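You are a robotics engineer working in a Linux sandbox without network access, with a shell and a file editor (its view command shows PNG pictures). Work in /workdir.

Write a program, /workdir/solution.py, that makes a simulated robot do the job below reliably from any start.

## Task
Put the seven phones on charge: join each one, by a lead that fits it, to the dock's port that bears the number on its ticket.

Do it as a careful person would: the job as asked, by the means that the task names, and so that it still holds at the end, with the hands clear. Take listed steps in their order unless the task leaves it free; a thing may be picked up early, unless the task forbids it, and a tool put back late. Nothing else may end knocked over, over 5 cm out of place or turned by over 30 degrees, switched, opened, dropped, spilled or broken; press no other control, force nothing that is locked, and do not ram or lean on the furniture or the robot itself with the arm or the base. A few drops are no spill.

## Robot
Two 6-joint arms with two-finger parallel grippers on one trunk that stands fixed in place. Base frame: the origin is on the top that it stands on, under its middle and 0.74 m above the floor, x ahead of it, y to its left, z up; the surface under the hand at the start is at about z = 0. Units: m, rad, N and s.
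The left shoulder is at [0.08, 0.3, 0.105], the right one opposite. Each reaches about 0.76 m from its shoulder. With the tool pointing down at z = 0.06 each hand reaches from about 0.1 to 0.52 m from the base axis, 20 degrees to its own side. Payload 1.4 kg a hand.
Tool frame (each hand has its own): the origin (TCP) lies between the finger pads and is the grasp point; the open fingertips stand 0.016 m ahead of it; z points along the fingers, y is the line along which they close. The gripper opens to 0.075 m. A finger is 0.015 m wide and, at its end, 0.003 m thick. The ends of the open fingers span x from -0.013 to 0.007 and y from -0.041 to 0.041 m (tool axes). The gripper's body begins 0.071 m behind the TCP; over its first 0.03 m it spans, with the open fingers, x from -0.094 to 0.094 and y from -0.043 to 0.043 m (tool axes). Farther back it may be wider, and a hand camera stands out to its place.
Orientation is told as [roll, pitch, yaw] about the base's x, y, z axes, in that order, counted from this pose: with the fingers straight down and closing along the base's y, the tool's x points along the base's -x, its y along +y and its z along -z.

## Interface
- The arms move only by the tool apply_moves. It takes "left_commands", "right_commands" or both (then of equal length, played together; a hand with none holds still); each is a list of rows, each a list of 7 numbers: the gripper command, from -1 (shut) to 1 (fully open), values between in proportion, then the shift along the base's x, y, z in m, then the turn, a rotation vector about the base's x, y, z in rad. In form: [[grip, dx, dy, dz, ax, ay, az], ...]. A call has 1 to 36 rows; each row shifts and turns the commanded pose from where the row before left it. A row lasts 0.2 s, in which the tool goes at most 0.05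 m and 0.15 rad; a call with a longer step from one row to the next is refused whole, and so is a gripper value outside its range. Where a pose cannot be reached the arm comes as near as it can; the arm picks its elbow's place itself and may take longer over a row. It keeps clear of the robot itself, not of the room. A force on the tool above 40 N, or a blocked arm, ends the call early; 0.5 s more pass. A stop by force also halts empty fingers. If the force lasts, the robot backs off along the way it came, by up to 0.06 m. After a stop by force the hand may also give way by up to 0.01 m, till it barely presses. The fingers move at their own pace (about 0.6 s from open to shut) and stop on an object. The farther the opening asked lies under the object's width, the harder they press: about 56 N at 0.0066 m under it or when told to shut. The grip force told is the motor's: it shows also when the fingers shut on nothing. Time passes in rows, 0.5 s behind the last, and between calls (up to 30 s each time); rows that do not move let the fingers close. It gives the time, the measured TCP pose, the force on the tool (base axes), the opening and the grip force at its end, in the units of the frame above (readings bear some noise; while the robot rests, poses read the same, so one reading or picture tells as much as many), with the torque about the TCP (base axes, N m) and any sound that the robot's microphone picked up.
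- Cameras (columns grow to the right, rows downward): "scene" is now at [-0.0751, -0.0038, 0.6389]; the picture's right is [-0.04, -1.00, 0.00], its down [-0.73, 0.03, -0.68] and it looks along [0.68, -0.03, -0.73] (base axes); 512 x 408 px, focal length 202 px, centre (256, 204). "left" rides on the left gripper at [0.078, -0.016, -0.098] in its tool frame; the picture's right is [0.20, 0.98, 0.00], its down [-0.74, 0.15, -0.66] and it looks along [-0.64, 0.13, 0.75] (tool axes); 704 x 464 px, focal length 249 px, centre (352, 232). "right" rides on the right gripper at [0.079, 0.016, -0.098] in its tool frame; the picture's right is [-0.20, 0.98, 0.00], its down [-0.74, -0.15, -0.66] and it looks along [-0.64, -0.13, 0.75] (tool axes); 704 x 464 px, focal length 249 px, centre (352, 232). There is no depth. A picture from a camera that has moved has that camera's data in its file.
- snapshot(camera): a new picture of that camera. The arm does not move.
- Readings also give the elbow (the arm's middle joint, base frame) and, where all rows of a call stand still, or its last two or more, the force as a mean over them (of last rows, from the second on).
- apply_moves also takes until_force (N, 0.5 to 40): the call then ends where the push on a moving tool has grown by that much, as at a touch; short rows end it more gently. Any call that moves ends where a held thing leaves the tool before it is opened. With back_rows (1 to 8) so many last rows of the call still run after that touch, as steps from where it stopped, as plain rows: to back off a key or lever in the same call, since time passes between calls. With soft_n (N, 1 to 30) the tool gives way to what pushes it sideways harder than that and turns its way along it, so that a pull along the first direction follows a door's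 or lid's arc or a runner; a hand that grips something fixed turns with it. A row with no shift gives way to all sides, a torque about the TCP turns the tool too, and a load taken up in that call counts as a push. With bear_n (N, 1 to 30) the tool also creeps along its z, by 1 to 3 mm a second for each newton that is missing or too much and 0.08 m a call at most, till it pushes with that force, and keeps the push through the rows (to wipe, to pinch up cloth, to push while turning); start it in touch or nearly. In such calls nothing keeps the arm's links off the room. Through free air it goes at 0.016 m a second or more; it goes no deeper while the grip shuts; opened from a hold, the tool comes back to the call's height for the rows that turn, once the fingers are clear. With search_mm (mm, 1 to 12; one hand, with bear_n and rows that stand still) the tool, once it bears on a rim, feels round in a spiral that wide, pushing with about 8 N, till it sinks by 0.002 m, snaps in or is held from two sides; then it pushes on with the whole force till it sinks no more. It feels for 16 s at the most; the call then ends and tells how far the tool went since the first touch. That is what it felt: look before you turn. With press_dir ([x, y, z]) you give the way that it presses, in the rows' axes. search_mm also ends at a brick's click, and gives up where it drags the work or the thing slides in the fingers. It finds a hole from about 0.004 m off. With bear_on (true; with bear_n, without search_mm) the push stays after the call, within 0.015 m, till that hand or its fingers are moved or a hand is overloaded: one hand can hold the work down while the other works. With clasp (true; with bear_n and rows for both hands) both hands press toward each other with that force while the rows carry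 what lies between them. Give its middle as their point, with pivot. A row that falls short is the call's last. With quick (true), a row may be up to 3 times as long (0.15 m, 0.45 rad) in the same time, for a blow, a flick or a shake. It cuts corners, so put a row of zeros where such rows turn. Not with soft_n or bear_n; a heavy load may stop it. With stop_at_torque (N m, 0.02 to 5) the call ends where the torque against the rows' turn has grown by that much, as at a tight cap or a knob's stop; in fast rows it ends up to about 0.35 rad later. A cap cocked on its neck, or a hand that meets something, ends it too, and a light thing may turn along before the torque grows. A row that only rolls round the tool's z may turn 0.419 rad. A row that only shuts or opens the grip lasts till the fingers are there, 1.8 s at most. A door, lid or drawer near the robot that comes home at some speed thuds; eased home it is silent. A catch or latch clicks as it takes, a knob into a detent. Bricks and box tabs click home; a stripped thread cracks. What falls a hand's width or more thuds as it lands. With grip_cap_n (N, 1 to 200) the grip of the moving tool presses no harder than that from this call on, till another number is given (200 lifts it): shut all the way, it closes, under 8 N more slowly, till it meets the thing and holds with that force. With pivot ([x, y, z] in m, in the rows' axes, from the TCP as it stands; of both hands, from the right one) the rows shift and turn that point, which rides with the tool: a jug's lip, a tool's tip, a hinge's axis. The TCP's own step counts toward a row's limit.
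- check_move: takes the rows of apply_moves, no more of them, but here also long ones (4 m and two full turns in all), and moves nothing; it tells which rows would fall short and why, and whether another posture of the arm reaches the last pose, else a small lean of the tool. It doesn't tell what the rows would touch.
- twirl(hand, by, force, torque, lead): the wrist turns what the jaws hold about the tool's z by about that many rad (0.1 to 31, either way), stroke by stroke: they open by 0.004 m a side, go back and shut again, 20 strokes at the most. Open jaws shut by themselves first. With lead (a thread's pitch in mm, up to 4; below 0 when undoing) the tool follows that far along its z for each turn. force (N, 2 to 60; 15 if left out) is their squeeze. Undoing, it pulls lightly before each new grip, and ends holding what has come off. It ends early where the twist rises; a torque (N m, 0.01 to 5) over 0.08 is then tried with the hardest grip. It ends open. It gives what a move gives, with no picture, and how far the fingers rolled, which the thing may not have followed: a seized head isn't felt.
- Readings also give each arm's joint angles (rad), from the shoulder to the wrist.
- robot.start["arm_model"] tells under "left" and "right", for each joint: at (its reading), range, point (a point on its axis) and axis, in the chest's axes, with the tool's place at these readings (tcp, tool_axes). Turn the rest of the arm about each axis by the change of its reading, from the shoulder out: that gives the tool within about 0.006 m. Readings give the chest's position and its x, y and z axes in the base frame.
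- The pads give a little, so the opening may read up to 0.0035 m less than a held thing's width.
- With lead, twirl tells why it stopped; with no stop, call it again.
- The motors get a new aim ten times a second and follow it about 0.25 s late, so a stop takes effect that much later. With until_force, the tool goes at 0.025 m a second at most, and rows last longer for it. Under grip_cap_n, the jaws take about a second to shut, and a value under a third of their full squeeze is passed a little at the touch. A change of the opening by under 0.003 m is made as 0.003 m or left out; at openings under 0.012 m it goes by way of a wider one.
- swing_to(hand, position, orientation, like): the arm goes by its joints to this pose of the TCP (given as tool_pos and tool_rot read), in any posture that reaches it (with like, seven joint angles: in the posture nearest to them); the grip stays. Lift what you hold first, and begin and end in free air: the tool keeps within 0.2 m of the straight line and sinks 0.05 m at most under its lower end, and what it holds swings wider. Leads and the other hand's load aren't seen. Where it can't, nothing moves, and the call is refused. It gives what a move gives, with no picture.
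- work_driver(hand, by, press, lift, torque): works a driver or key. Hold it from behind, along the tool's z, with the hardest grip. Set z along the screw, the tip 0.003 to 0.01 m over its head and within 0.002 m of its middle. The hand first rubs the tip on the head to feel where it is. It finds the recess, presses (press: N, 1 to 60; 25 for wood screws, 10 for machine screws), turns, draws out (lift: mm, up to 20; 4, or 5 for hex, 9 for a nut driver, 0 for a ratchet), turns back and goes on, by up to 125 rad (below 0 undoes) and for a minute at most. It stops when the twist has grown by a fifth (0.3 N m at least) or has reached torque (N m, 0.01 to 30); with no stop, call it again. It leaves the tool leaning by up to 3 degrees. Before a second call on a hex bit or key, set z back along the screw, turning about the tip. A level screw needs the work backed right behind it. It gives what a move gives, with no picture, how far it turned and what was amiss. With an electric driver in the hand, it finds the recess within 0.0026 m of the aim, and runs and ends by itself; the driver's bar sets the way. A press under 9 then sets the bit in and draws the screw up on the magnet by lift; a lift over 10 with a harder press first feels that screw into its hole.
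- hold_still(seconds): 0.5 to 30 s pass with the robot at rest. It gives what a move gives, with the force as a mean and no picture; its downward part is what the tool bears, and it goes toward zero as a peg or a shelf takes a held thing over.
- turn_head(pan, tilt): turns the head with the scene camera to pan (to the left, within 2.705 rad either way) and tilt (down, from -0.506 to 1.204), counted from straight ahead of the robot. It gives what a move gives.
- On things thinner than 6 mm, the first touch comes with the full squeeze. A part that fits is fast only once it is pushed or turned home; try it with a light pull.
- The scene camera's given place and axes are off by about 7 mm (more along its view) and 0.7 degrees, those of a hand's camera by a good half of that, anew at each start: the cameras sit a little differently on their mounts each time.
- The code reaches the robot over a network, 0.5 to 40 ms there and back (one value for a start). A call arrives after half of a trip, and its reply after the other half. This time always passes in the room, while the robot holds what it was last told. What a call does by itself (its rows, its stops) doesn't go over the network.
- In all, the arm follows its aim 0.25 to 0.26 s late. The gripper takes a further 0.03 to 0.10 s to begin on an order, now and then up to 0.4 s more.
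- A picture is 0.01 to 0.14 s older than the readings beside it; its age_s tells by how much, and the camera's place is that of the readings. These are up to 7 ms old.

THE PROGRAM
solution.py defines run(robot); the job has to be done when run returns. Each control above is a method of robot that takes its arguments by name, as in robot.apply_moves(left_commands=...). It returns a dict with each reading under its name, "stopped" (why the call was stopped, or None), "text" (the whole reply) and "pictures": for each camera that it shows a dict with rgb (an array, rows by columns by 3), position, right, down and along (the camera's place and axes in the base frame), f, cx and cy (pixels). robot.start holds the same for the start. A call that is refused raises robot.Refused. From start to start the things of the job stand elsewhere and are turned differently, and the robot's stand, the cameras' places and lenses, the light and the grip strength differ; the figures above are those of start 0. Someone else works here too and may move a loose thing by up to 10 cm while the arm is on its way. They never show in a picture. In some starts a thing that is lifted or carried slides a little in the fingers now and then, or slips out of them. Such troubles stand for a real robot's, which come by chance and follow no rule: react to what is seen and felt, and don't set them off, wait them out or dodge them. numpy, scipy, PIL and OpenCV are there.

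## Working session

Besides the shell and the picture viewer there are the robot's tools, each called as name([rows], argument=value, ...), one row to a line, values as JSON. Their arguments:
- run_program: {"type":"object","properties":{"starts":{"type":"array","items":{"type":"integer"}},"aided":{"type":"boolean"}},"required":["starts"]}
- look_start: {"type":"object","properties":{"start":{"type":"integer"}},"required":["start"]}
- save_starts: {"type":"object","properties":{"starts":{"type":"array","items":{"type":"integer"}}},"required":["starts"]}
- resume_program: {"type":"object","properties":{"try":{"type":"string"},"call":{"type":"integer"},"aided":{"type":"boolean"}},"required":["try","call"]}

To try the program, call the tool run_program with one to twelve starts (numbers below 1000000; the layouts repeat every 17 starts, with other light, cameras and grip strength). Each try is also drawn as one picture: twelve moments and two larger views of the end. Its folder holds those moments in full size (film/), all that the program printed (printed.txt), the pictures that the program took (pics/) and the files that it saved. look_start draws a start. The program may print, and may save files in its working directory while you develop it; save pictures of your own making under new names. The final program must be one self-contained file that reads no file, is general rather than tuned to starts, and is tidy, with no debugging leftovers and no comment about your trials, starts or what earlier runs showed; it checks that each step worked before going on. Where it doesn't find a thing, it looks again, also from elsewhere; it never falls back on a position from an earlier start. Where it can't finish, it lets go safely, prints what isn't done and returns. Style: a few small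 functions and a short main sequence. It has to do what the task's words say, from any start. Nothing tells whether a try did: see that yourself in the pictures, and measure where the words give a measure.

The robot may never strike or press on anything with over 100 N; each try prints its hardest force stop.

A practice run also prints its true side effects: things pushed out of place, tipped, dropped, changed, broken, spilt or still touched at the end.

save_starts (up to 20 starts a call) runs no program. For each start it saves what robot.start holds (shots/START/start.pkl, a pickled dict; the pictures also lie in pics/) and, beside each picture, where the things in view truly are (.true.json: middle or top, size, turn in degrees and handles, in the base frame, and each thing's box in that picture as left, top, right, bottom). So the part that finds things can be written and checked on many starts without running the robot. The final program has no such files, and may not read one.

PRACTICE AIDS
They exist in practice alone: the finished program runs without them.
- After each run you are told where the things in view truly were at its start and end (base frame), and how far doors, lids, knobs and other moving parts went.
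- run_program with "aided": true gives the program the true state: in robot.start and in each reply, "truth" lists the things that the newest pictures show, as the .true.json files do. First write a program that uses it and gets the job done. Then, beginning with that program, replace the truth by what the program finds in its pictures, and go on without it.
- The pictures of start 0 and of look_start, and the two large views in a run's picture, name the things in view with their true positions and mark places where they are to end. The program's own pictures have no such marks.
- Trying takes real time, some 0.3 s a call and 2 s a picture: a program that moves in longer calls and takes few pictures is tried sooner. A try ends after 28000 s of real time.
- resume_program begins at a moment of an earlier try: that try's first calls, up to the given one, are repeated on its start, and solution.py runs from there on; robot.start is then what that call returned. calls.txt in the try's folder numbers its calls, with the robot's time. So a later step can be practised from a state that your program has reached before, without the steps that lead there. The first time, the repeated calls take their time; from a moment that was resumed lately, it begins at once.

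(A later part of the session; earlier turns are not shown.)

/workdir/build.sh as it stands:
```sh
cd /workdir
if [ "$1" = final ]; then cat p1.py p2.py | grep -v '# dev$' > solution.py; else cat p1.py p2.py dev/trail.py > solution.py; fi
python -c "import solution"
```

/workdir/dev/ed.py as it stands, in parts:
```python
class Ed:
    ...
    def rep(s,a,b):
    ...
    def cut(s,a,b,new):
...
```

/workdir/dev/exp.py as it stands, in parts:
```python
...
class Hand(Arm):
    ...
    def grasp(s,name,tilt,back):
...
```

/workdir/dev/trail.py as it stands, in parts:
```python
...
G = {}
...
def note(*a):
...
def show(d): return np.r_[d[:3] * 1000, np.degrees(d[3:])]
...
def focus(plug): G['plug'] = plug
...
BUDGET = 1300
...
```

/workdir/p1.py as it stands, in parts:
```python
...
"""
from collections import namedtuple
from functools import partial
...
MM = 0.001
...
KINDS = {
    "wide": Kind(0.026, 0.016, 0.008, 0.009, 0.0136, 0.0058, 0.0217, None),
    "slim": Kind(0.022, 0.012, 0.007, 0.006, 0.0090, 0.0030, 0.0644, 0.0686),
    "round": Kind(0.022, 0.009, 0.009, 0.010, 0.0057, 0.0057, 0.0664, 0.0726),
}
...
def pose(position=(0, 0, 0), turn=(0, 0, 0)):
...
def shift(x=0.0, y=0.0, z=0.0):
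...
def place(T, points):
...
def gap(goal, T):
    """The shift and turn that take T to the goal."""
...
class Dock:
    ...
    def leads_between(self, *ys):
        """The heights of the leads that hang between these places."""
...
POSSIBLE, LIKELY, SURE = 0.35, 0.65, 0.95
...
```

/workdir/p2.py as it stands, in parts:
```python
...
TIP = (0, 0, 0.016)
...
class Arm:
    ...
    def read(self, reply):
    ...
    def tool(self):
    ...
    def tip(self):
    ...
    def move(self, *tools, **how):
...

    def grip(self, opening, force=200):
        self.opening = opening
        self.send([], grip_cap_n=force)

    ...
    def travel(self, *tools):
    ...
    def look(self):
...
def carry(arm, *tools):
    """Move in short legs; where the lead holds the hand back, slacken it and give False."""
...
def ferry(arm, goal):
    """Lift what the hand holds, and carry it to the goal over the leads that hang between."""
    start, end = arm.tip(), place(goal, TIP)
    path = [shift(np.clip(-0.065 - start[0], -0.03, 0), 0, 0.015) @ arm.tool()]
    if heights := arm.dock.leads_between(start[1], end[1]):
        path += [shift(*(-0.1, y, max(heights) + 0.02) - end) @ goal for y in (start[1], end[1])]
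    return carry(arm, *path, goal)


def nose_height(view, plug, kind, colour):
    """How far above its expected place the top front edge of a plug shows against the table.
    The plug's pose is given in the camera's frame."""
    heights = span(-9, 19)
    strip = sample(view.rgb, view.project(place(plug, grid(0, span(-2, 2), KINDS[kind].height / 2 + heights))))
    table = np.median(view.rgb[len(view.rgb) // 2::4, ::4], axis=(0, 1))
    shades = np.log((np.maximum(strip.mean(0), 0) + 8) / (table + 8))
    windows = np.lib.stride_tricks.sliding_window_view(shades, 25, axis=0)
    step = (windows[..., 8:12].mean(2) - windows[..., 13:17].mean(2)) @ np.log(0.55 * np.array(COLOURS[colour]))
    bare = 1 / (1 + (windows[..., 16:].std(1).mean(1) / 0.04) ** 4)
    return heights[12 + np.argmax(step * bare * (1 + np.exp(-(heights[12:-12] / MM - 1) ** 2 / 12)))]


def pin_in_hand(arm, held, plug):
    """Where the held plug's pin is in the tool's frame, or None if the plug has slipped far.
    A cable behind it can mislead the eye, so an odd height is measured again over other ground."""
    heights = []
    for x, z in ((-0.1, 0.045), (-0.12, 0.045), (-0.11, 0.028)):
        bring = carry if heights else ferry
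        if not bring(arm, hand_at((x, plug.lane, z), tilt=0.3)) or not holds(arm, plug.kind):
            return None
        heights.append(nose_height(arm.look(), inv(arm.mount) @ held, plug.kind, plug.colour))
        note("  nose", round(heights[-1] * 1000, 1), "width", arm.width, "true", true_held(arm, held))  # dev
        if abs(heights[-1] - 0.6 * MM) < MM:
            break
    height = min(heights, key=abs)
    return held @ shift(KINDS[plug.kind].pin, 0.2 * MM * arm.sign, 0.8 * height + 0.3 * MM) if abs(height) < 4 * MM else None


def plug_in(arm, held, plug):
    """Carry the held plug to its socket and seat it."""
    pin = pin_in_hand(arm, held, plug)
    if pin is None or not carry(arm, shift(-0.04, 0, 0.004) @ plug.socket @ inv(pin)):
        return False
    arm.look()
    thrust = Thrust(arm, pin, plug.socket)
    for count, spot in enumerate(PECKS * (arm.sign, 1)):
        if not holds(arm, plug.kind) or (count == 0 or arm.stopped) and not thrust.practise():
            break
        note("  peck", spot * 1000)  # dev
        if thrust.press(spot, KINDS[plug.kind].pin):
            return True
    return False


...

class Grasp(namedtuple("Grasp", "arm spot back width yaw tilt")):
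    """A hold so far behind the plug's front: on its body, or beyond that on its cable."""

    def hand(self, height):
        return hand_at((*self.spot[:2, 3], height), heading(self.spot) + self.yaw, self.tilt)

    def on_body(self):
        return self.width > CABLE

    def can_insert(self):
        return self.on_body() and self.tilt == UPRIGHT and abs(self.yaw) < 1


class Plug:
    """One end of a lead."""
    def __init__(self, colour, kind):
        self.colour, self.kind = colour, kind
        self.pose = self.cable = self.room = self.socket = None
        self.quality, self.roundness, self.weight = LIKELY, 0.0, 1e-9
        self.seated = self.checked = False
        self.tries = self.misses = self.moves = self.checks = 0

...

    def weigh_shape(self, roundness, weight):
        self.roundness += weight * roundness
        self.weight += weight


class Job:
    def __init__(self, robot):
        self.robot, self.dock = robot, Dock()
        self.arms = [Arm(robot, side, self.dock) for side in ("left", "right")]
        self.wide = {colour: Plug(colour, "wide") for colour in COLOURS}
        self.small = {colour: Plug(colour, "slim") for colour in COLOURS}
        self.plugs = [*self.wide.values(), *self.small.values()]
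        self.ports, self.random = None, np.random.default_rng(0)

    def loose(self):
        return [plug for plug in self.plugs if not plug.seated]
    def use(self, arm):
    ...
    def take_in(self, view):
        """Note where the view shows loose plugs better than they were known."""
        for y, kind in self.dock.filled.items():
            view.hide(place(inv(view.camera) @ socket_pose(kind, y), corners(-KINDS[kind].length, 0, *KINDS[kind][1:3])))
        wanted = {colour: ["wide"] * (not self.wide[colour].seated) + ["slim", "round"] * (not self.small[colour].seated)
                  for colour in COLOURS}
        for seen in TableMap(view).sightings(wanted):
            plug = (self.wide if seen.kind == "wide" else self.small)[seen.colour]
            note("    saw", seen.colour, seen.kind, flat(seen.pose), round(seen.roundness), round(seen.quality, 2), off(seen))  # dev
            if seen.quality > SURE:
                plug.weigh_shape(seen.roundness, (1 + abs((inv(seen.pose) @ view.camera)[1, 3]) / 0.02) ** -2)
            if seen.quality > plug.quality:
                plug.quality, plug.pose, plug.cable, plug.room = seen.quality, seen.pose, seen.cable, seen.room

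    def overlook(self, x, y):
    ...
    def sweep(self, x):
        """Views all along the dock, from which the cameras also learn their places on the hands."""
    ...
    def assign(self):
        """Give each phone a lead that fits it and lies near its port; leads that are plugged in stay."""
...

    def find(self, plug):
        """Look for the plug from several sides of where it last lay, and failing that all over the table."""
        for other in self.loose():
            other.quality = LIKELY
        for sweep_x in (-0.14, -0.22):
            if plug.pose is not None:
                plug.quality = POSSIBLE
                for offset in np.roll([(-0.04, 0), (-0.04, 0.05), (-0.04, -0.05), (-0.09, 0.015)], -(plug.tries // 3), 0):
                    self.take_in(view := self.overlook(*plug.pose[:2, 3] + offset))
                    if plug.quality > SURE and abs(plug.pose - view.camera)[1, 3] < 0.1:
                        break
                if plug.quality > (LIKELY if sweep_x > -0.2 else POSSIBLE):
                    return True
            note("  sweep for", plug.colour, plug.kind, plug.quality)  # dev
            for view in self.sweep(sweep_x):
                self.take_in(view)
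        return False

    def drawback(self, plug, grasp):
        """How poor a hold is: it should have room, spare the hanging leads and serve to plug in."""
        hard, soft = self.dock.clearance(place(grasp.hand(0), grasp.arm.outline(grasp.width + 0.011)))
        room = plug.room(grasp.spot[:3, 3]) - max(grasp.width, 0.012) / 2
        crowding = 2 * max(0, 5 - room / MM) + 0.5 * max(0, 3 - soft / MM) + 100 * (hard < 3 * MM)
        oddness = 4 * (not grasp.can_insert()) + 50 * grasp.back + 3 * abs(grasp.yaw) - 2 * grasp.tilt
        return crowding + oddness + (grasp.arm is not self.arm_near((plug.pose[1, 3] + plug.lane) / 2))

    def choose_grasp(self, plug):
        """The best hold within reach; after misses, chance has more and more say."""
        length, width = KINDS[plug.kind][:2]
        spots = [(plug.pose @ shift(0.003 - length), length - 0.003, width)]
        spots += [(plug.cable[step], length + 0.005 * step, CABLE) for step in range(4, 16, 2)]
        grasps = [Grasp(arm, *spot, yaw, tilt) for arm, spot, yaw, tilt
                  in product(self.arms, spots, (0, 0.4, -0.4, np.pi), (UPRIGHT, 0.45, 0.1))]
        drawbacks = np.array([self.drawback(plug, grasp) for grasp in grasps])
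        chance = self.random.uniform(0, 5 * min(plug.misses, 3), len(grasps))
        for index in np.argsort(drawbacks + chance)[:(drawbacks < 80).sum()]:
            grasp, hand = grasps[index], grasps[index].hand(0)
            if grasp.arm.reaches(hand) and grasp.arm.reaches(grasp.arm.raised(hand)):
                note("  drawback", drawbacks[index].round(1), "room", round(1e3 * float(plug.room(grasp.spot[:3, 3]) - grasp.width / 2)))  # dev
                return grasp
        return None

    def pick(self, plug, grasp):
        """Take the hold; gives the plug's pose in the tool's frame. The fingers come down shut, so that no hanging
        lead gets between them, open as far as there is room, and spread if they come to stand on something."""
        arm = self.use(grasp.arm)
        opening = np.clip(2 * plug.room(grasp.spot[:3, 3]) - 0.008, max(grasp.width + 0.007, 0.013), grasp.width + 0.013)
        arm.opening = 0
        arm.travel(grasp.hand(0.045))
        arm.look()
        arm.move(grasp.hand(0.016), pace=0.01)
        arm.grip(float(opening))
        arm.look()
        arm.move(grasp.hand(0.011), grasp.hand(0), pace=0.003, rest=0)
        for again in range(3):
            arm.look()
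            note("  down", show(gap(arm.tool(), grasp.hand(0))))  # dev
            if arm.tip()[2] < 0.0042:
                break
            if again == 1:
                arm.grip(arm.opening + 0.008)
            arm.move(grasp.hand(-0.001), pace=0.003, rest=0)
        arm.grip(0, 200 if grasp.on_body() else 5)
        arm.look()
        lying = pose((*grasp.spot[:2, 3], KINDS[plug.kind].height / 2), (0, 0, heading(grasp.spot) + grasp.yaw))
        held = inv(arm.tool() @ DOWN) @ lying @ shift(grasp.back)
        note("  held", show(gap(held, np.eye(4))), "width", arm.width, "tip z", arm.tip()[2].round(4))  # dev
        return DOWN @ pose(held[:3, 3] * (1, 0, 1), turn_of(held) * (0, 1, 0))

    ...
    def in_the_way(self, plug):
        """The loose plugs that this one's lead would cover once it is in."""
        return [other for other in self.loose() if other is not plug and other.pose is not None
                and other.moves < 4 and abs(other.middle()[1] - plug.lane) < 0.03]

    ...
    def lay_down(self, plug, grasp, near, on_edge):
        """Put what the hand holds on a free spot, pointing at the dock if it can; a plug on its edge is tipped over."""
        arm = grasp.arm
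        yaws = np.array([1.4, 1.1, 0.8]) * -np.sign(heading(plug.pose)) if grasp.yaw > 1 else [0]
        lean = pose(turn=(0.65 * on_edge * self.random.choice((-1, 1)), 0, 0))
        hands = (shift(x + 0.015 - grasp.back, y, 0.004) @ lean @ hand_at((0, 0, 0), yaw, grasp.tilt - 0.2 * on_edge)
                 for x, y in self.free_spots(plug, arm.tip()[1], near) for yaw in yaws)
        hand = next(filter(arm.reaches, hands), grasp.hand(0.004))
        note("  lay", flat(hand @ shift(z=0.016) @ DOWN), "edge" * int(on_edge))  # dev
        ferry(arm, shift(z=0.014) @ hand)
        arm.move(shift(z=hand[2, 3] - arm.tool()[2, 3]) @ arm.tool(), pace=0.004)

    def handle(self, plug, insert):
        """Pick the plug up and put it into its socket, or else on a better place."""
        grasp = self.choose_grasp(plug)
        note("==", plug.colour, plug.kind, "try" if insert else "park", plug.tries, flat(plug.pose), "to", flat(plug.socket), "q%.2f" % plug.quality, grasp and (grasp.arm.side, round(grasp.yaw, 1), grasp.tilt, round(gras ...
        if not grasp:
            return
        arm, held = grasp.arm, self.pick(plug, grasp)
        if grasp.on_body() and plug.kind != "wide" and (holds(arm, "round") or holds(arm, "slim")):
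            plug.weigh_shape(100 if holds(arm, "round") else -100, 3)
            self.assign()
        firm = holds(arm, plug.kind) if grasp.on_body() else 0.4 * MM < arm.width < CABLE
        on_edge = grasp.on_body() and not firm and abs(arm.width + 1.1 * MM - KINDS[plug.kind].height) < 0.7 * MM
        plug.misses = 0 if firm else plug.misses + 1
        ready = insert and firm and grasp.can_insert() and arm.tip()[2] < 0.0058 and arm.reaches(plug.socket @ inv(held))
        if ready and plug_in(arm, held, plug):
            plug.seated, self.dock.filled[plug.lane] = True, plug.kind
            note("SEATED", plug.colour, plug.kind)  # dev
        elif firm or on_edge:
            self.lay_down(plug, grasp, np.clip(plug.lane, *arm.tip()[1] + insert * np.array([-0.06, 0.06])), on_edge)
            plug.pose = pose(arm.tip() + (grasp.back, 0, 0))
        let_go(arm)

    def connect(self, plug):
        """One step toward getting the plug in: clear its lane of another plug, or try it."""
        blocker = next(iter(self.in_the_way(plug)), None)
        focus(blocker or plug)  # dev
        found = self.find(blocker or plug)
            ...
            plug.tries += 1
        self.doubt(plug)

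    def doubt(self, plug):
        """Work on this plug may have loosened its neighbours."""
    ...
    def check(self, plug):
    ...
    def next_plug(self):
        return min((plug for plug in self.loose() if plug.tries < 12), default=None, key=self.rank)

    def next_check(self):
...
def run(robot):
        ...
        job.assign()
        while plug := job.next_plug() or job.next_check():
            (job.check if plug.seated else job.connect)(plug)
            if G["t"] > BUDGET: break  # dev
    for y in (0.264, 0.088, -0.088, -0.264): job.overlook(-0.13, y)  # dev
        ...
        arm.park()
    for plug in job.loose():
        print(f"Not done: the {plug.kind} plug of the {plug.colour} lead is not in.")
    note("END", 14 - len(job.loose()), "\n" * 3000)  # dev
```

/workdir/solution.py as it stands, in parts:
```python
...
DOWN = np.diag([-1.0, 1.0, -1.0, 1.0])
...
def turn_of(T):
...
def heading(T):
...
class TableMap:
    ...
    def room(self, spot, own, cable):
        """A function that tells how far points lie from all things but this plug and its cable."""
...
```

```bash
cd /workdir; cat > tmp/dr.py <<'E'
import re,glob,sys,numpy as np,collections
np.set_printoptions(precision=1,suppress=True,linewidth=200)
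def arrs(l): return [np.array(x.split(),float) for x in re.findall(r'\[([-\d\. e]+)\]',l)]
C=collections.defaultdict(list)
for d in sum([sorted(glob.glob(f'runs/{a}_start*')) for a in sys.argv[1:]],[]):
    for part in open(d+'/printed.txt').read().split(' == ')[1:]:
        w=part.split(); k=w[1]; side='L' if 'left' in part.split('\n')[0] else 'R'
        P=part.split(' peck ')[1:]
        if not P: continue
        g=[l for l in P[0].split('\n') if ' go ' in l][0]; a=arrs(g)
        t=a[1][:3] if len(a)>2 and abs(a[1][:3]).max()<5 else [np.nan]*3
        C[k,side].append(np.r_[a[0][:3],t,'snap' in P[0]])
for k in sorted(C):
    A=np.array(C[k]); print(k,len(A),'ok',A[:,6].sum(),'seen',A[:,:3].mean(0),A[:,:3].std(0),'true',np.nanmean(A[:,3:6],0),np.nanstd(A[:,3:6],0),'true-seen',np.nanmean(A[:,3:6]-A[:,:3],0),np.nanstd(A[:,3:6]-A[:,:3],0))
    print('    fails',*[a[[1,2,4,5]] for a in A if not a[6]])
E
python tmp/dr.py 022 2>/dev/null
```

```text
('round', 'L') 4 ok 4.0 seen [ 1.1 -0.4  0.3] [1.1 0.2 0.2] true [1.1 0.7 0.4] [0.4 0.3 0.3] true-seen [-0.1  1.1  0.1] [1.5 0.5 0.3]
    fails
('round', 'R') 9 ok 8.0 seen [ 1.4 -0.1  0.4] [0.8 0.3 0.7] true [ 0.8 -0.2 -0.2] [0.  0.5 0.2] true-seen [-0.8 -0.2 -0.1] [0.5 0.4 0.2]
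    fails [0.  0.2 nan nan]
('slim', 'L') 21 ok 16.0 seen [-1.1 -0.3  0.1] [1.5 0.7 0.8] true [-0.3  0.1  0. ] [0.2 1.3 0.9] true-seen [ 0.9  0.4 -0.1] [1.5 0.8 0.4]
    fails [-0.2  0.6  0.3  0.6] [-1.8  0.1 -2.   0.4] [ 0.8 -0.7  3.1 -1.6] [ 1.5 -2.5  3.1 -2.6] [-0.6 -0.9 -1.6 -1.4]
('slim', 'R') 20 ok 12.0 seen [-1.3  0.3  0.6] [1.3 0.6 0.6] true [-0.3  0.8  0. ] [0.5 0.9 1.4] true-seen [ 1.   0.2 -1. ] [1.8 0.8 1.3]
    fails [0.4 0.9 0.5 0.4] [-0.1  0.7  nan  nan] [ 1.1  2.2  1.6 -0.1] [-0.   0.5 -1.1 -3.7] [-0.2 -0.3  nan  nan] [0.9 0.3 nan nan] [0.9 0.9 1.3 0.4] [0.8 1.8 1.5 1.6]
('wide', 'L') 26 ok 16.0 seen [-0.1  0.1 -0.2] [1.  0.6 1.1] true [ 0.6  0.6 -0.2] [0.7 1.  1.1] true-seen [ 0.7  0.5 -0. ] [1.  0.7 0.6]
    fails [ 1.4 -0.1  2.6  1. ] [-0.2  0.5  0.3 -0. ] [-0.3 -2.3 -0.5 -2. ] [ 0.3 -2.2 -0.4 -2.6] [ 0.9  0.5  1.9 -0. ] [ 0.6 -2.4  1.9 -2. ] [ 0.5 -0.   1.9  1.3] [ 0.6 -2.   1.3 -2.3] [-0.4  1.4 -0.7  0.2] [ 0.6 -2.5  1.2 -3.3]
('wide', 'R') 27 ok 20.0 seen [-0.1 -0.1 -0.2] [0.8 0.4 0.9] true [ 0.5 -0.2 -0.2] [0.7 0.7 1. ] true-seen [0.6 0.  0.1] [1.  0.8 0.3]
    fails [ 0.2 -2.3  nan  nan] [-0.6 -2.   0.9 -2. ] [ 0.3 -1.8  nan  nan] [-0.1 -2.7  0.6 -2.7] [ 0.4 -1.5  nan  nan] [ 0.1 -0.5  nan  nan] [0.1 0.3 nan nan]
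```

```bash
cd /workdir; cat dev/ed.py; cat > tmp/e.py <<'E'
from ed import Ed
with Ed('p2.py') as e:
    e.cut('    start, end = arm.tip(), place(goal, TIP)\n','\n\ndef nose_height','''    start, end = arm.tip(), place(goal, TIP)
    heights = arm.dock.leads_between(start[1], end[1])
    over = [shift(*(-0.1, y, max(heights) + 0.02) - end) @ goal for y in (start[1], end[1]) if heights]
    return carry(arm, shift(np.clip(-0.065 - start[0], -0.03, 0), 0, 0.018) @ arm.tool()) and carry(arm, *over, goal)
''')
    e.rep('''    """Where the held plug's pin is in the tool's frame, or None if the plug has slipped far.''','''    """Where the held plug's pin is in the tool's frame, or None if the plug has slipped or sits askew.''')
    e.cut('    height = min(heights, key=abs)\n','\n\ndef plug_in','''    height = min(heights, key=abs)
    if abs(height) > (4 * MM if plug.askew else 2.6 * MM):
        return None
    return held @ shift(KINDS[plug.kind].pin, 0.4 * MM * arm.sign, 0.8 * height + 0.3 * MM)
''')
    e.rep('self.seated = self.checked = False\n        self.tries = self.misses = self.moves = self.checks = 0','self.seated = self.checked = self.askew = False\n        self.tries = self.misses = self.checks = 0\n        self.moves_for = Counter()')
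    e.cut('\n    def weigh_shape','\n\nclass Job','')
    e.rep('''                plug.weigh_shape(seen.roundness, (1 + abs((inv(seen.pose) @ view.camera)[1, 3]) / 0.02) ** -2)
''','''                weight = (1 + abs((inv(seen.pose) @ view.camera)[1, 3]) / 0.02) ** -2
                plug.roundness, plug.weight = plug.roundness + weight * seen.roundness, plug.weight + weight
''')
    e.cut('    def find(self, plug):','    def drawback','''    def spot(self, plug):
        """Look from several sides at where the plug last lay; gives how surely it is seen."""
        for other in self.loose():
            other.quality = POSSIBLE if other is plug else LIKELY
        for offset in np.roll([(-0.04, 0), (-0.04, 0.05), (-0.04, -0.05), (-0.09, 0.015)], -(plug.tries // 3), 0):
            self.take_in(view := self.overlook(*plug.pose[:2, 3] + offset))
            if plug.quality > SURE and abs(plug.pose - view.camera)[1, 3] < 0.1:
                break
        return plug.quality

    def find(self, plug):
        """Look for the plug where it last lay, and failing that all along the dock."""
        if plug.pose is not None and self.spot(plug) > LIKELY:
            return True
        note("  sweep for", plug.colour, plug.kind, plug.quality)  # dev
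        plug.quality = POSSIBLE
        for view in self.sweep((-0.14, -0.22)[plug.tries % 2]):
            self.take_in(view)
        return plug.pose is not None and self.spot(plug) > POSSIBLE

''')
    e.cut('        arm.move(grasp.hand(0.011), grasp.hand(0), pace=0.003, rest=0)\n','        arm.grip(0, 200 if','''        if plug.askew and grasp.on_body():
            arm.move(grasp.hand(0.011), grasp.hand(0.006), pace=0.003, rest=0)
            arm.grip(0, 3)
            note("  pinch", arm.width, arm.tip()[2].round(4))  # dev
            arm.move(shift(z=-0.009) @ arm.tool(), pace=0.002, rest=0)
        else:
            arm.move(grasp.hand(0.011), grasp.hand(0), pace=0.003, rest=0)
        for low_enough, wider in ((0.0042, 0), (0.0058, 0.008)):
            arm.look()
            note("  down", show(gap(arm.tool(), grasp.hand(0))))  # dev
            if arm.tip()[2] < low_enough:
                break
            arm.opening += wider
            arm.move(shift(z=-0.003) @ arm.tool(), pace=0.001)
''')
    e.cut('        if grasp.on_body() and plug.kind != "wide" and (holds','        firm = holds','')
    e.rep('on_edge = grasp.on_body() and not firm and abs(arm.width + 1.1 * MM - KINDS[plug.kind].height) < 0.7 * MM','on_edge = grasp.on_body() and 5.2 * MM < arm.width < 8.6 * MM and (not firm or plug.tries > 4)')
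    e.rep('''            plug.pose = pose(arm.tip() + (grasp.back, 0, 0))
''','''            plug.pose = pose(arm.tip() + (grasp.back, 0, 0))
        plug.askew = ready and not plug.askew and not plug.seated
''')
    e.cut('        blocker = next(iter(self.in_the_way(plug)), None)\n','        self.doubt(plug)\n\n    def doubt','''        if blockers := self.in_the_way(plug):
            focus(blockers[0])  # dev
            if self.spot(blockers[0]) > LIKELY and blockers[0] in self.in_the_way(plug):
                self.handle(blockers[0], False)
            blockers[0].moves_for[plug] += 1
        elif self.find(plug):
            focus(plug)  # dev
            self.assign()
            if not self.in_the_way(plug):
                self.handle(plug, True)
                plug.tries += 1
        else:
            note("==", plug.colour, plug.kind, "notfound")  # dev
            plug.tries += 1
            if plug.checks:
                self.check(plug)
''')
    e.rep('other.moves < 4','other.moves_for[plug] < 2')
    e.cut('        while plug := job.next_plug()','            if G["t"] > BUDGET','''        hook(job)  # dev
        for _ in range(MOST_STEPS):
            if not (plug := job.next_plug() or job.next_check()):
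                break
            (job.check if plug.seated else job.connect)(plug)
''')
    e.rep('''    for plug in job.loose():
        print(f"Not done: the {plug.kind} plug of the {plug.colour} lead is not in.")
''','''    for plug in job.plugs:
        if not plug.checked:
            print(f"Not done: the {plug.kind} plug of the {plug.colour} lead is not {'checked' if plug.seated else 'in'}.")
''')
    e.rep('class Grasp(namedtuple','MOST_STEPS = 130\n\n\nclass Grasp(namedtuple')
with Ed('p1.py') as e:
    e.rep('import namedtuple','import Counter, namedtuple')
E
PYTHONPATH=dev python tmp/e.py; cat >> dev/trail.py <<'E'

def hook(job):
    for p in job.plugs:
        p.askew = True; p.checks = 5
        if p.colour not in ('yellow', 'black'): p.tries = 12
E
sed -i 's/^BUDGET = .*/BUDGET = 420/' dev/trail.py; bash build.sh; sed -n '/def pick/,/def rank/p;/def connect/,/def doubt/p' p2.py
```

```text
class Ed:
    def __init__(s,f): s.f='/workdir/'+f; s.s=open(s.f).read()
    def __enter__(s): return s
    def __exit__(s,e,*a):
        if e is None: open(s.f,'w').write(s.s)
    def rep(s,a,b):
        assert s.s.count(a)==1,(s.s.count(a),a)
        s.s=s.s.replace(a,b)
    def cut(s,a,b,new):
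        i=s.s.index(a); j=s.s.index(b,i) if b else len(s.s); s.s=s.s[:i]+new+s.s[j:]
    def pick(self, plug, grasp):
        """Take the hold; gives the plug's pose in the tool's frame. The fingers come down shut, so that no hanging
        lead gets between them, open as far as there is room, and spread if they come to stand on something."""
        arm = self.use(grasp.arm)
        opening = np.clip(2 * plug.room(grasp.spot[:3, 3]) - 0.008, max(grasp.width + 0.007, 0.013), grasp.width + 0.013)
        arm.opening = 0
        arm.travel(grasp.hand(0.045))
        arm.look()
        arm.move(grasp.hand(0.016), pace=0.01)
        arm.grip(float(opening))
        arm.look()
        if plug.askew and grasp.on_body():
            arm.move(grasp.hand(0.011), grasp.hand(0.006), pace=0.003, rest=0)
            arm.grip(0, 3)
            note("  pinch", arm.width, arm.tip()[2].round(4))  # dev
            arm.move(shift(z=-0.009) @ arm.tool(), pace=0.002, rest=0)
        else:
            arm.move(grasp.hand(0.011), grasp.hand(0), pace=0.003, rest=0)
        for low_enough, wider in ((0.0042, 0), (0.0058, 0.008)):
            arm.look()
            note("  down", show(gap(arm.tool(), grasp.hand(0))))  # dev
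            if arm.tip()[2] < low_enough:
                break
            arm.opening += wider
            arm.move(shift(z=-0.003) @ arm.tool(), pace=0.001)
        arm.grip(0, 200 if grasp.on_body() else 5)
        arm.look()
        lying = pose((*grasp.spot[:2, 3], KINDS[plug.kind].height / 2), (0, 0, heading(grasp.spot) + grasp.yaw))
        held = inv(arm.tool() @ DOWN) @ lying @ shift(grasp.back)
        note("  held", show(gap(held, np.eye(4))), "width", arm.width, "tip z", arm.tip()[2].round(4))  # dev
        return DOWN @ pose(held[:3, 3] * (1, 0, 1), turn_of(held) * (0, 1, 0))

    def rank(self, plug):
    def connect(self, plug):
        """One step toward getting the plug in: clear its lane of another plug, or try it."""
        if blockers := self.in_the_way(plug):
            focus(blockers[0])  # dev
            if self.spot(blockers[0]) > LIKELY and blockers[0] in self.in_the_way(plug):
                self.handle(blockers[0], False)
            blockers[0].moves_for[plug] += 1
        elif self.find(plug):
            focus(plug)  # dev
            self.assign()
            if not self.in_the_way(plug):
                self.handle(plug, True)
                plug.tries += 1
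        else:
            note("==", plug.colour, plug.kind, "notfound")  # dev
            plug.tries += 1
            if plug.checks:
                self.check(plug)
        self.doubt(plug)

    def doubt(self, plug):
```

```bash
cd /workdir; cat > tmp/e.py <<'E'
from ed import Ed
with Ed('p2.py') as e:
    e.rep('''        spots = [(plug.pose @ shift(0.003 - length), length - 0.003, width)]
''','''        back = length - (0.006 if plug.askew else 0.003)
        spots = [(plug.pose @ shift(-back), back, width)]
''')
with Ed('dev/trail.py') as e:
    e.rep("def hook(job):\n","def hook(job):\n    Plug.askew = property(lambda s: True, lambda s, v: None)\n")
E
PYTHONPATH=dev python tmp/e.py; sed -i 's/^BUDGET = .*/BUDGET = 380/' dev/trail.py; bash build.sh
```

```text
(no output)
```

run_program(starts=[4,6,16,3,5], aided=true)

```text
start 4: the program ran to its end; ended at 334 s after 256 calls; force stops 0; side effects: none; picture: runs/023_start4/film.png
truly, at the start (base frame, m): white dock lead middle [0.202, 0.233, 0.002]; white wide plug middle [0.305, 0.257, 0.004], turned -88.0 degrees; white slim plug middle [0.307, 0.218, 0.004], turned -88.0 degrees; red dock lead middle [0.315, 0.184, 0.002]; red wide plug middle [0.418, 0.209, 0.004], turned -87.0 degrees; red slim plug middle [0.421, 0.169, 0.004], turned -87.0 degrees; grey dock lead middle [0.293, 0.089, 0.002]; grey wide plug middle [0.399, 0.087, 0.004], turned -102.0 degrees; grey round plug middle [0.393, 0.048, 0.005], turned -102.0 degrees; blue dock lead middle [0.273, -0.058, 0.004]; blue wide plug middle [0.346, 0.02, 0.004], turned -56.0 degrees; black dock lead middle [0.309, -0.062, 0.002]; black wide plug middle [0.413, -0.086, 0.004], turned -114.0 degrees; black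 slim plug middle [0.397, -0.122, 0.004], turned -111.0 degrees; yellow dock lead middle [0.236, -0.228, 0.002]; yellow wide plug middle [0.323, -0.168, 0.004], turned -66.0 degrees
truly, at the end (base frame, m): white dock lead middle [0.202, 0.233, 0.002]; white wide plug middle [0.305, 0.257, 0.004], turned -88.0 degrees; white slim plug middle [0.307, 0.218, 0.004], turned -88.0 degrees; red dock lead middle [0.315, 0.184, 0.002]; red wide plug middle [0.418, 0.209, 0.004], turned -87.0 degrees; red slim plug middle [0.421, 0.169, 0.004], turned -87.0 degrees; grey dock lead middle [0.293, 0.089, 0.002]; grey wide plug middle [0.399, 0.087, 0.004], turned -102.0 degrees; grey round plug middle [0.393, 0.048, 0.005], turned -102.0 degrees; blue dock lead middle [0.25, -0.022, 0.002]; blue wide plug middle [0.347, 0.022, 0.004], turned -74.0 degrees; blue slim plug middle [0.358, -0.03, 0.004], turned -85.0 degrees; black dock lead middle [0.355, -0.169, 0.035]; black wide plug middle [0.45, -0.23, 0.022], turned -90.0 degrees; black slim plug middle [0.437, -0.098, 0.065], turned -89.0 degrees; yellow dock lead middle [0.343, -0.16, 0.023]

start 6: the program ran to its end; ended at 289 s after 223 calls; force stops 0; side effects: none; picture: runs/023_start6/film.png
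truly, at the start (base frame, m): white dock lead middle [0.22, 0.177, 0.002]; white wide plug middle [0.322, 0.206, 0.004], turned -86.0 degrees; white slim plug middle [0.326, 0.166, 0.004], turned -86.0 degrees; red dock lead middle [0.309, 0.178, 0.005]; red wide plug middle [0.413, 0.187, 0.004], turned -96.0 degrees; red slim plug middle [0.409, 0.147, 0.004], turned -96.0 degrees; grey dock lead middle [0.315, 0.044, 0.003]; grey wide plug middle [0.42, 0.063, 0.004], turned -92.0 degrees; blue dock lead middle [0.261, 0.025, 0.003]; blue wide plug middle [0.355, -0.014, 0.005], turned -127.0 degrees; blue slim plug middle [0.35, -0.034, 0.004], turned -114.0 degrees; black dock lead middle [0.248, -0.086, 0.002]; black wide plug middle [0.353, -0.077, 0.004], turned -96.0 degrees; black slim plug middle [0.35, -0.117, 0.004], turned -96.0 degrees; yellow dock lead middle [0.311, -0.217, 0.002]; yellow wide plug middle [0.411, -0.181, 0.004], turned -81.0 degrees
truly, at the end (base frame, m): white dock lead middle [0.22, 0.177, 0.002]; white wide plug middle [0.322, 0.206, 0.004], turned -86.0 degrees; white slim plug middle [0.326, 0.166, 0.004], turned -86.0 degrees; red dock lead middle [0.309, 0.178, 0.005]; red wide plug middle [0.413, 0.187, 0.004], turned -96.0 degrees; red slim plug middle [0.409, 0.147, 0.004], turned -96.0 degrees; grey dock lead middle [0.315, 0.044, 0.003]; grey wide plug middle [0.42, 0.063, 0.004], turned -92.0 degrees; grey round plug middle [0.42, 0.023, 0.005], turned -91.0 degrees; blue dock lead middle [0.261, 0.025, 0.003]; blue wide plug middle [0.355, -0.014, 0.005], turned -127.0 degrees; blue slim plug middle [0.35, -0.034, 0.004], turned -114.0 degrees; black dock lead middle [0.355, -0.168, 0.033]; black wide plug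 middle [0.45, -0.23, 0.022], turned -90.0 degrees; black slim plug middle [0.437, -0.098, 0.065], turned -90.0 degrees; yellow dock lead middle [0.343, -0.161, 0.023]

start 16: the program ran to its end; ended at 289 s after 218 calls; force stops 0; side effects: none; picture: runs/023_start16/film.png
truly, at the start (base frame, m): white dock lead middle [0.249, 0.28, 0.002]; white wide plug middle [0.351, 0.251, 0.004], turned -117.0 degrees; white slim plug middle [0.333, 0.215, 0.004], turned -117.0 degrees; red dock lead middle [0.321, 0.197, 0.002]; red wide plug middle [0.427, 0.209, 0.004], turned -122.0 degrees; red slim plug middle [0.406, 0.175, 0.004], turned -122.0 degrees; grey dock lead middle [0.305, 0.053, 0.002]; grey wide plug middle [0.403, 0.08, 0.004], turned -76.0 degrees; grey round plug middle [0.415, 0.041, 0.005], turned -76.0 degrees; blue dock lead middle [0.243, 0.013, 0.002]; blue wide plug middle [0.35, 0.028, 0.004], turned -87.0 degrees; black dock lead middle [0.304, -0.05, 0.003]; black wide plug middle [0.414, -0.059, 0.004], turned -100.0 degrees; black slim plug middle [0.397, -0.094, 0.004], turned -102.0 degrees; yellow dock lead middle [0.317, -0.112, 0.002]; yellow wide plug middle [0.414, -0.149, 0.004], turned -119.0 degrees
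truly, at the end (base frame, m): white dock lead middle [0.249, 0.28, 0.002]; white wide plug middle [0.351, 0.251, 0.004], turned -117.0 degrees; white slim plug middle [0.333, 0.215, 0.004], turned -117.0 degrees; red dock lead middle [0.321, 0.197, 0.002]; red wide plug middle [0.427, 0.209, 0.004], turned -122.0 degrees; red slim plug middle [0.406, 0.175, 0.004], turned -122.0 degrees; grey dock lead middle [0.305, 0.053, 0.002]; grey wide plug middle [0.403, 0.08, 0.004], turned -76.0 degrees; grey round plug middle [0.415, 0.041, 0.005], turned -76.0 degrees; blue dock lead middle [0.243, 0.013, 0.002]; blue wide plug middle [0.35, 0.028, 0.004], turned -87.0 degrees; blue slim plug middle [0.344, -0.005, 0.004], turned -90.0 degrees; black dock lead middle [0.355, -0.169, 0.034]; black wide plug middle [0.45, -0.23, 0.022], turned -90.0 degrees; black slim plug middle [0.437, -0.098, 0.065], turned -89.0 degrees; yellow dock lead middle [0.343, -0.16, 0.023]

start 3: the program ran to its end; ended at 325 s after 246 calls; force stops 0; side effects: none; picture: runs/023_start3/film.png
truly, at the start (base frame, m): white dock lead middle [0.27, 0.379, 0.002]; white wide plug middle [0.374, 0.356, 0.004], turned -114.0 degrees; white slim plug middle [0.359, 0.319, 0.004], turned -114.0 degrees; red dock lead middle [0.219, 0.219, 0.002]; red wide plug middle [0.325, 0.226, 0.004], turned -97.0 degrees; red slim plug middle [0.321, 0.186, 0.004], turned -97.0 degrees; grey dock lead middle [0.31, 0.159, 0.002]; grey wide plug middle [0.416, 0.138, 0.004], turned -128.0 degrees; grey round plug middle [0.393, 0.105, 0.005], turned -128.0 degrees; blue dock lead middle [0.317, 0.012, 0.002]; blue wide plug middle [0.417, 0.049, 0.004], turned -80.0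 degrees; blue slim plug middle [0.421, 0.01, 0.004], turned -81.0 degrees; black dock lead middle [0.305, -0.046, 0.002]; black wide plug middle [0.41, -0.033, 0.004], turned -92.0 degrees; black slim plug middle [0.408, -0.073, 0.004], turned -96.0 degrees; yellow dock lead middle [0.254, -0.146, 0.002]
truly, at the end (base frame, m): white dock lead middle [0.27, 0.379, 0.002]; white wide plug middle [0.374, 0.356, 0.004], turned -114.0 degrees; white slim plug middle [0.359, 0.319, 0.004], turned -114.0 degrees; red dock lead middle [0.219, 0.219, 0.002]; red wide plug middle [0.325, 0.226, 0.004], turned -97.0 degrees; red slim plug middle [0.321, 0.186, 0.004], turned -97.0 degrees; grey dock lead middle [0.31, 0.159, 0.002]; grey wide plug middle [0.416, 0.138, 0.004], turned -128.0 degrees; grey round plug middle [0.393, 0.105, 0.005], turned -128.0 degrees; blue dock lead middle [0.316, 0.015, 0.002]; blue wide plug middle [0.417, 0.049, 0.004], turned -80.0 degrees; blue slim plug middle [0.421, 0.01, 0.004], turned -81.0 degrees; black dock lead middle [0.355, -0.118, 0.033]; black wide plug middle [0.45, -0.18, 0.022], turned -90.0 degrees; black slim plug middle [0.437, -0.048, 0.065], turned -90.0 degrees; yellow dock lead middle [0.343, -0.111, 0.023]

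start 5: the program ran to its end; ended at 393 s after 304 calls; force stops 0; side effects: none; picture: runs/023_start5/film.png
truly, at the start (base frame, m): white dock lead middle [0.237, 0.263, 0.002]; white wide plug middle [0.341, 0.241, 0.004], turned -113.0 degrees; white slim plug middle [0.326, 0.204, 0.004], turned -113.0 degrees; red dock lead middle [0.303, 0.123, 0.002]; red wide plug middle [0.404, 0.154, 0.004], turned -84.0 degrees; red slim plug middle [0.409, 0.115, 0.004], turned -84.0 degrees; grey dock lead middle [0.263, 0.008, 0.002]; grey wide plug middle [0.361, 0.049, 0.004], turned -78.0 degrees; blue dock lead middle [0.33, -0.077, 0.002]; blue wide plug middle [0.423, -0.026, 0.004], turned -72.0 degrees; blue slim plug middle [0.435, -0.064, 0.004], turned -73.0 degrees; black dock lead middle [0.272, -0.201, 0.002]; black wide plug middle [0.362, -0.145, 0.004], turned -69.0 degrees; black slim plug middle [0.377, -0.182, 0.004], turned -69.0 degrees; yellow dock lead middle [0.302, -0.295, 0.003]; yellow wide plug middle [0.392, -0.241, 0.004], turned -67.0 degrees
truly, at the end (base frame, m): white dock lead middle [0.237, 0.263, 0.002]; white wide plug middle [0.341, 0.241, 0.004], turned -113.0 degrees; white slim plug middle [0.326, 0.204, 0.004], turned -113.0 degrees; red dock lead middle [0.303, 0.123, 0.002]; red wide plug middle [0.404, 0.154, 0.004], turned -84.0 degrees; red slim plug middle [0.409, 0.115, 0.004], turned -84.0 degrees; grey dock lead middle [0.272, 0.02, 0.002]; grey wide plug middle [0.38, 0.038, 0.004], turned -91.0 degrees; grey round plug middle [0.371, 0.01, 0.005], turned -78.0 degrees; blue dock lead middle [0.331, -0.044, 0.002]; blue wide plug middle [0.429, -0.025, 0.004], turned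 -92.0 degrees; blue slim plug middle [0.441, -0.058, 0.004], turned -90.0 degrees; black dock lead middle [0.346, 0.006, 0.024]; black wide plug middle [0.45, 0.072, 0.022], turned -90.0 degrees; black slim plug middle [0.437, -0.06, 0.064], turned -90.0 degrees; yellow dock lead middle [0.342, -0.213, 0.025]
```

```bash
cd /workdir; python tmp/sum.py 023; for s in 3 4 5 6 16; do grep -h -e pinch -e ' held' -e ' nose' -e ' == ' runs/023_start$s/printed.txt | awk '/==/{printf "\n%s %s %s", $4,$5,$6} /pinch/{printf " pinch %s %s",$4,$5} /held/{printf " z %s",$NF} /nose/{$1=$2=$5=$6=""; printf "%s",$0}' | grep try; done
```

```text
023_start3 END 4 in 246 325s 22:blacS(-44,-113,-5)P lay-111,-93 | 43:yellW(-97,-145,10) p3 OK | 101:yellR(-59,-218,-32) w8.4z4.9 OK | 140:blacW(-70,-75,-5) w14.9z5.4 p2 OK | 196:blacS(-93,-93,60) OK
023_start4 END 4 in 256 334s 22:blacS(-55,-115,-20)P lay-111,-89 | 43:yellW(-127,-154,23) w14.9z5.6 OK | 91:yellR(-68,-229,-36) OK | 132:greeW(-55,-247,2)P lay-115,-262 | 150:blacW(-39,-78,-23) OK | 200:blacS(-85,-96,55) OK
023_start5 END 4 in 304 393s 23:greyW(-89,111,13)P lay-85,95 | 44:blacW(-89,-82,20) w14.8z5.8 OK | 98:blueR(-17,-2,2)P w11.2z4.9 | 115:blueR(-13,0,0)P w11.2z5.1 | 132:blacS(-117,-82,-73) n-4.5/t-0.4 p2 OK | 184:yellW(-58,-178,22) w14.8z6.2 lay-85,-132 | 206:yellW(-62,-129,10) w14.8z5.5 OK | 254:yellR(-42,-218,-17) OK
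023_start6 END 4 in 223 288s 22:blacS(-101,-108,-7)P lay-81,-95 | 43:yellW(-39,-170,8) w14.8z5.4 OK | 84:yellR(-32,-210,-8) OK | 123:blacW(-95,-68,-8) w14.8z5.5 OK | 173:blacS(-86,-92,55)y-0.4 OK
023_start16 END 4 in 218 289s 22:yellW(-37,-142,-28) w14.7z5.4 OK | 64:yellR(-28,-185,-8) w8.0z5.7 OK | 105:blacW(-38,-50,-10) OK | 154:blacS(-77,-90,52) p2 OK
yellow wide try pinch 0.0155 0.0056 z 0.0044  nose 1.2   true None
yellow round try pinch 0.0084 0.0049 z 0.0049  nose 0.8   true None
black wide try pinch 0.0158 0.0071 z 0.0054  nose 0.5   true [3. 0.4 0. 0. -0.7 0.1]
black slim try pinch 0.0118 0.0072 z 0.0035  nose 1.0   true [5.1 1.1 -0.2 -0.3 0.9 0.]
yellow wide try pinch 0.0152 0.0075 z 0.0056  nose 2.3   true None  nose 2.3   true None  nose 2.3   true None
yellow round try pinch 0.0083 0.005 z 0.0043  nose 0.8   true None
black wide try pinch 0.0155 0.0054 z 0.0043  nose 0.2   true [1.6 -0.3 -0. -0.1 -1. -0.]
black slim try pinch 0.0119 0.0055 z 0.0034  nose 1.0   true [2.5 -0.2 0.1 -0.1 8.8 0.]
black wide try pinch 0.0156 0.0055 z 0.0058  nose 1.8   true [7.4 -0.2 0.2 0.1 -0.6 0.7]  nose 1.8   true [7.2 0.8 0.2 0.2 -0.3 1.1]  nose 1.8   true [8. 0.6 -0.8 -1. -1. 0.4]
black slim try pinch 0.012 0.0058 z 0.0045  nose -4.5   true [5.4 0.3 -0.4 0.7 -0.4 0.5]  nose 1.2   true [5.7 0.1 0.1 -0.3 -1.1 -0.6]
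yellow wide try pinch 0.0156 0.0059 z 0.0062
yellow wide try pinch 0.0156 0.0056 z 0.0055  nose 1.8   true None  nose 1.8   true None  nose 1.8   true None
yellow round try pinch 0.0088 0.0046 z 0.0045  nose 1.2   true None
yellow wide try pinch 0.0155 0.0056 z 0.0054  nose 1.5   true None
yellow round try pinch 0.0081 0.0032 z 0.0044  nose 1.2   true None
black wide try pinch 0.0155 0.0055 z 0.0055  nose 0.8   true [1.4 0.7 -0.4 -0.2 -0.8 0.2]
black slim try pinch 0.0115 0.0065 z 0.0033  nose 1.2   true [6.4 1.1 0.1 -0.7 -0.7 0.9]
yellow wide try pinch 0.0155 0.0063 z 0.0054  nose 0.8   true None
yellow round try pinch 0.0088 0.006 z 0.0057  nose 1.0   true None
black wide try pinch 0.0151 0.0045 z 0.0042  nose 0.5   true [1.7 0. -0.5 -0.2 -0.8 -0.]
black slim try pinch 0.012 0.0055 z 0.004  nose 1.2   true [4.9 0.4 0.3 -0.8 7.5 0.8]
```

```bash
cd /workdir; cat > tmp/e.py <<'E'
from ed import Ed
with Ed('p2.py') as e:
    e.cut('    def pick(self, plug, grasp):','    def rank','')
    e.rep('''        arm, held = grasp.arm, self.pick(plug, grasp)
''','''        arm, held = self.use(grasp.arm), pick(plug, grasp)
''')
    e.rep('''

class Job:''','''

def close_on(grasp, opening, flatten):
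    """Lower the open fingers to the table and shut them; they spread if they come to stand on something.
    To flatten a plug whose cable lifts its tail, they first pinch it lightly and take it down with them."""
    arm = grasp.arm
    arm.move(grasp.hand(0.011), grasp.hand(0.008 * flatten), pace=0.003, rest=0)
    if flatten:
        arm.grip(0, 3)
        note("  pinch", arm.width, arm.tip()[2].round(4))  # dev
        arm.lower(0.009)
    arm.look()
    note("  down", show(gap(arm.tool(), grasp.hand(0))))  # dev
    if arm.tip()[2] > 0.0042:
        arm.lower(0.003)
        arm.look()
        note("  down", show(gap(arm.tool(), grasp.hand(0))))  # dev
    if arm.tip()[2] > HIGHEST_HOLD:
        arm.grip(opening + 0.008)
        arm.lower(0.003)
    arm.grip(0, 200 if grasp.on_body() else 5)
    arm.look()


def pick(plug, grasp):
    """Take the hold; gives the plug's pose in the tool's frame.
    The fingers come down shut, so that no hanging lead gets between them, and open as far as there is room."""
    arm, flatten = grasp.arm, plug.askew and grasp.on_body()
    opening = np.clip(2 * plug.room(grasp.spot[:3, 3]) - 0.008, max(grasp.width + 0.007, 0.013), grasp.width + 0.013)
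    arm.opening = 0
    arm.travel(grasp.hand(0.045))
    arm.look()
    arm.move(grasp.hand(0.016), pace=0.01)
    arm.grip(opening)
    arm.look()
    close_on(grasp, opening, flatten)
    x, y = arm.tip()[:2] if flatten else grasp.spot[:2, 3]
    lying = pose((x, y, KINDS[plug.kind].height / 2), (0, 0, heading(grasp.spot) + grasp.yaw))
    held = inv(arm.tool() @ DOWN) @ lying @ shift(grasp.back)
    note("  held", show(gap(held, np.eye(4))), "width", arm.width, "tip z", arm.tip()[2].round(4))  # dev
    return DOWN @ pose(held[:3, 3] * (1, 0, 1), turn_of(held) * (0, 1, 0))


class Job:''')
    e.rep('MOST_STEPS = 130\n','MOST_STEPS = 130\nHIGHEST_HOLD = 0.0058\n')
    e.rep('arm.tip()[2] < 0.0058 and','arm.tip()[2] < HIGHEST_HOLD and')
    e.rep('''    def grip(self, opening, force=200):
        self.opening = opening
''','''    def lower(self, depth):
        self.move(shift(z=-depth) @ self.tool(), pace=0.002 if depth < 0.01 else 0.004)

    def grip(self, opening, force=200):
        self.opening = float(opening)
''')
    e.rep('arm.move(shift(z=hand[2, 3] - arm.tool()[2, 3]) @ arm.tool(), pace=0.004)','arm.lower(arm.tool()[2, 3] - hand[2, 3])')
    e.rep('plug.tries < 12','plug.tries < 20')
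with Ed('dev/trail.py') as e:
    e.cut("def hook(job):\n",None,"def hook(job): pass\n")
E
PYTHONPATH=dev python tmp/e.py; sed -i 's/^BUDGET = .*/BUDGET = 1900/' dev/trail.py; bash build.sh; python -m pyflakes solution.py 2>/dev/null | head; df -h /workdir | tail -1; du -sh runs
```

```text
/dev/vda        252G   16G   66G  20% /
13G	runs
```

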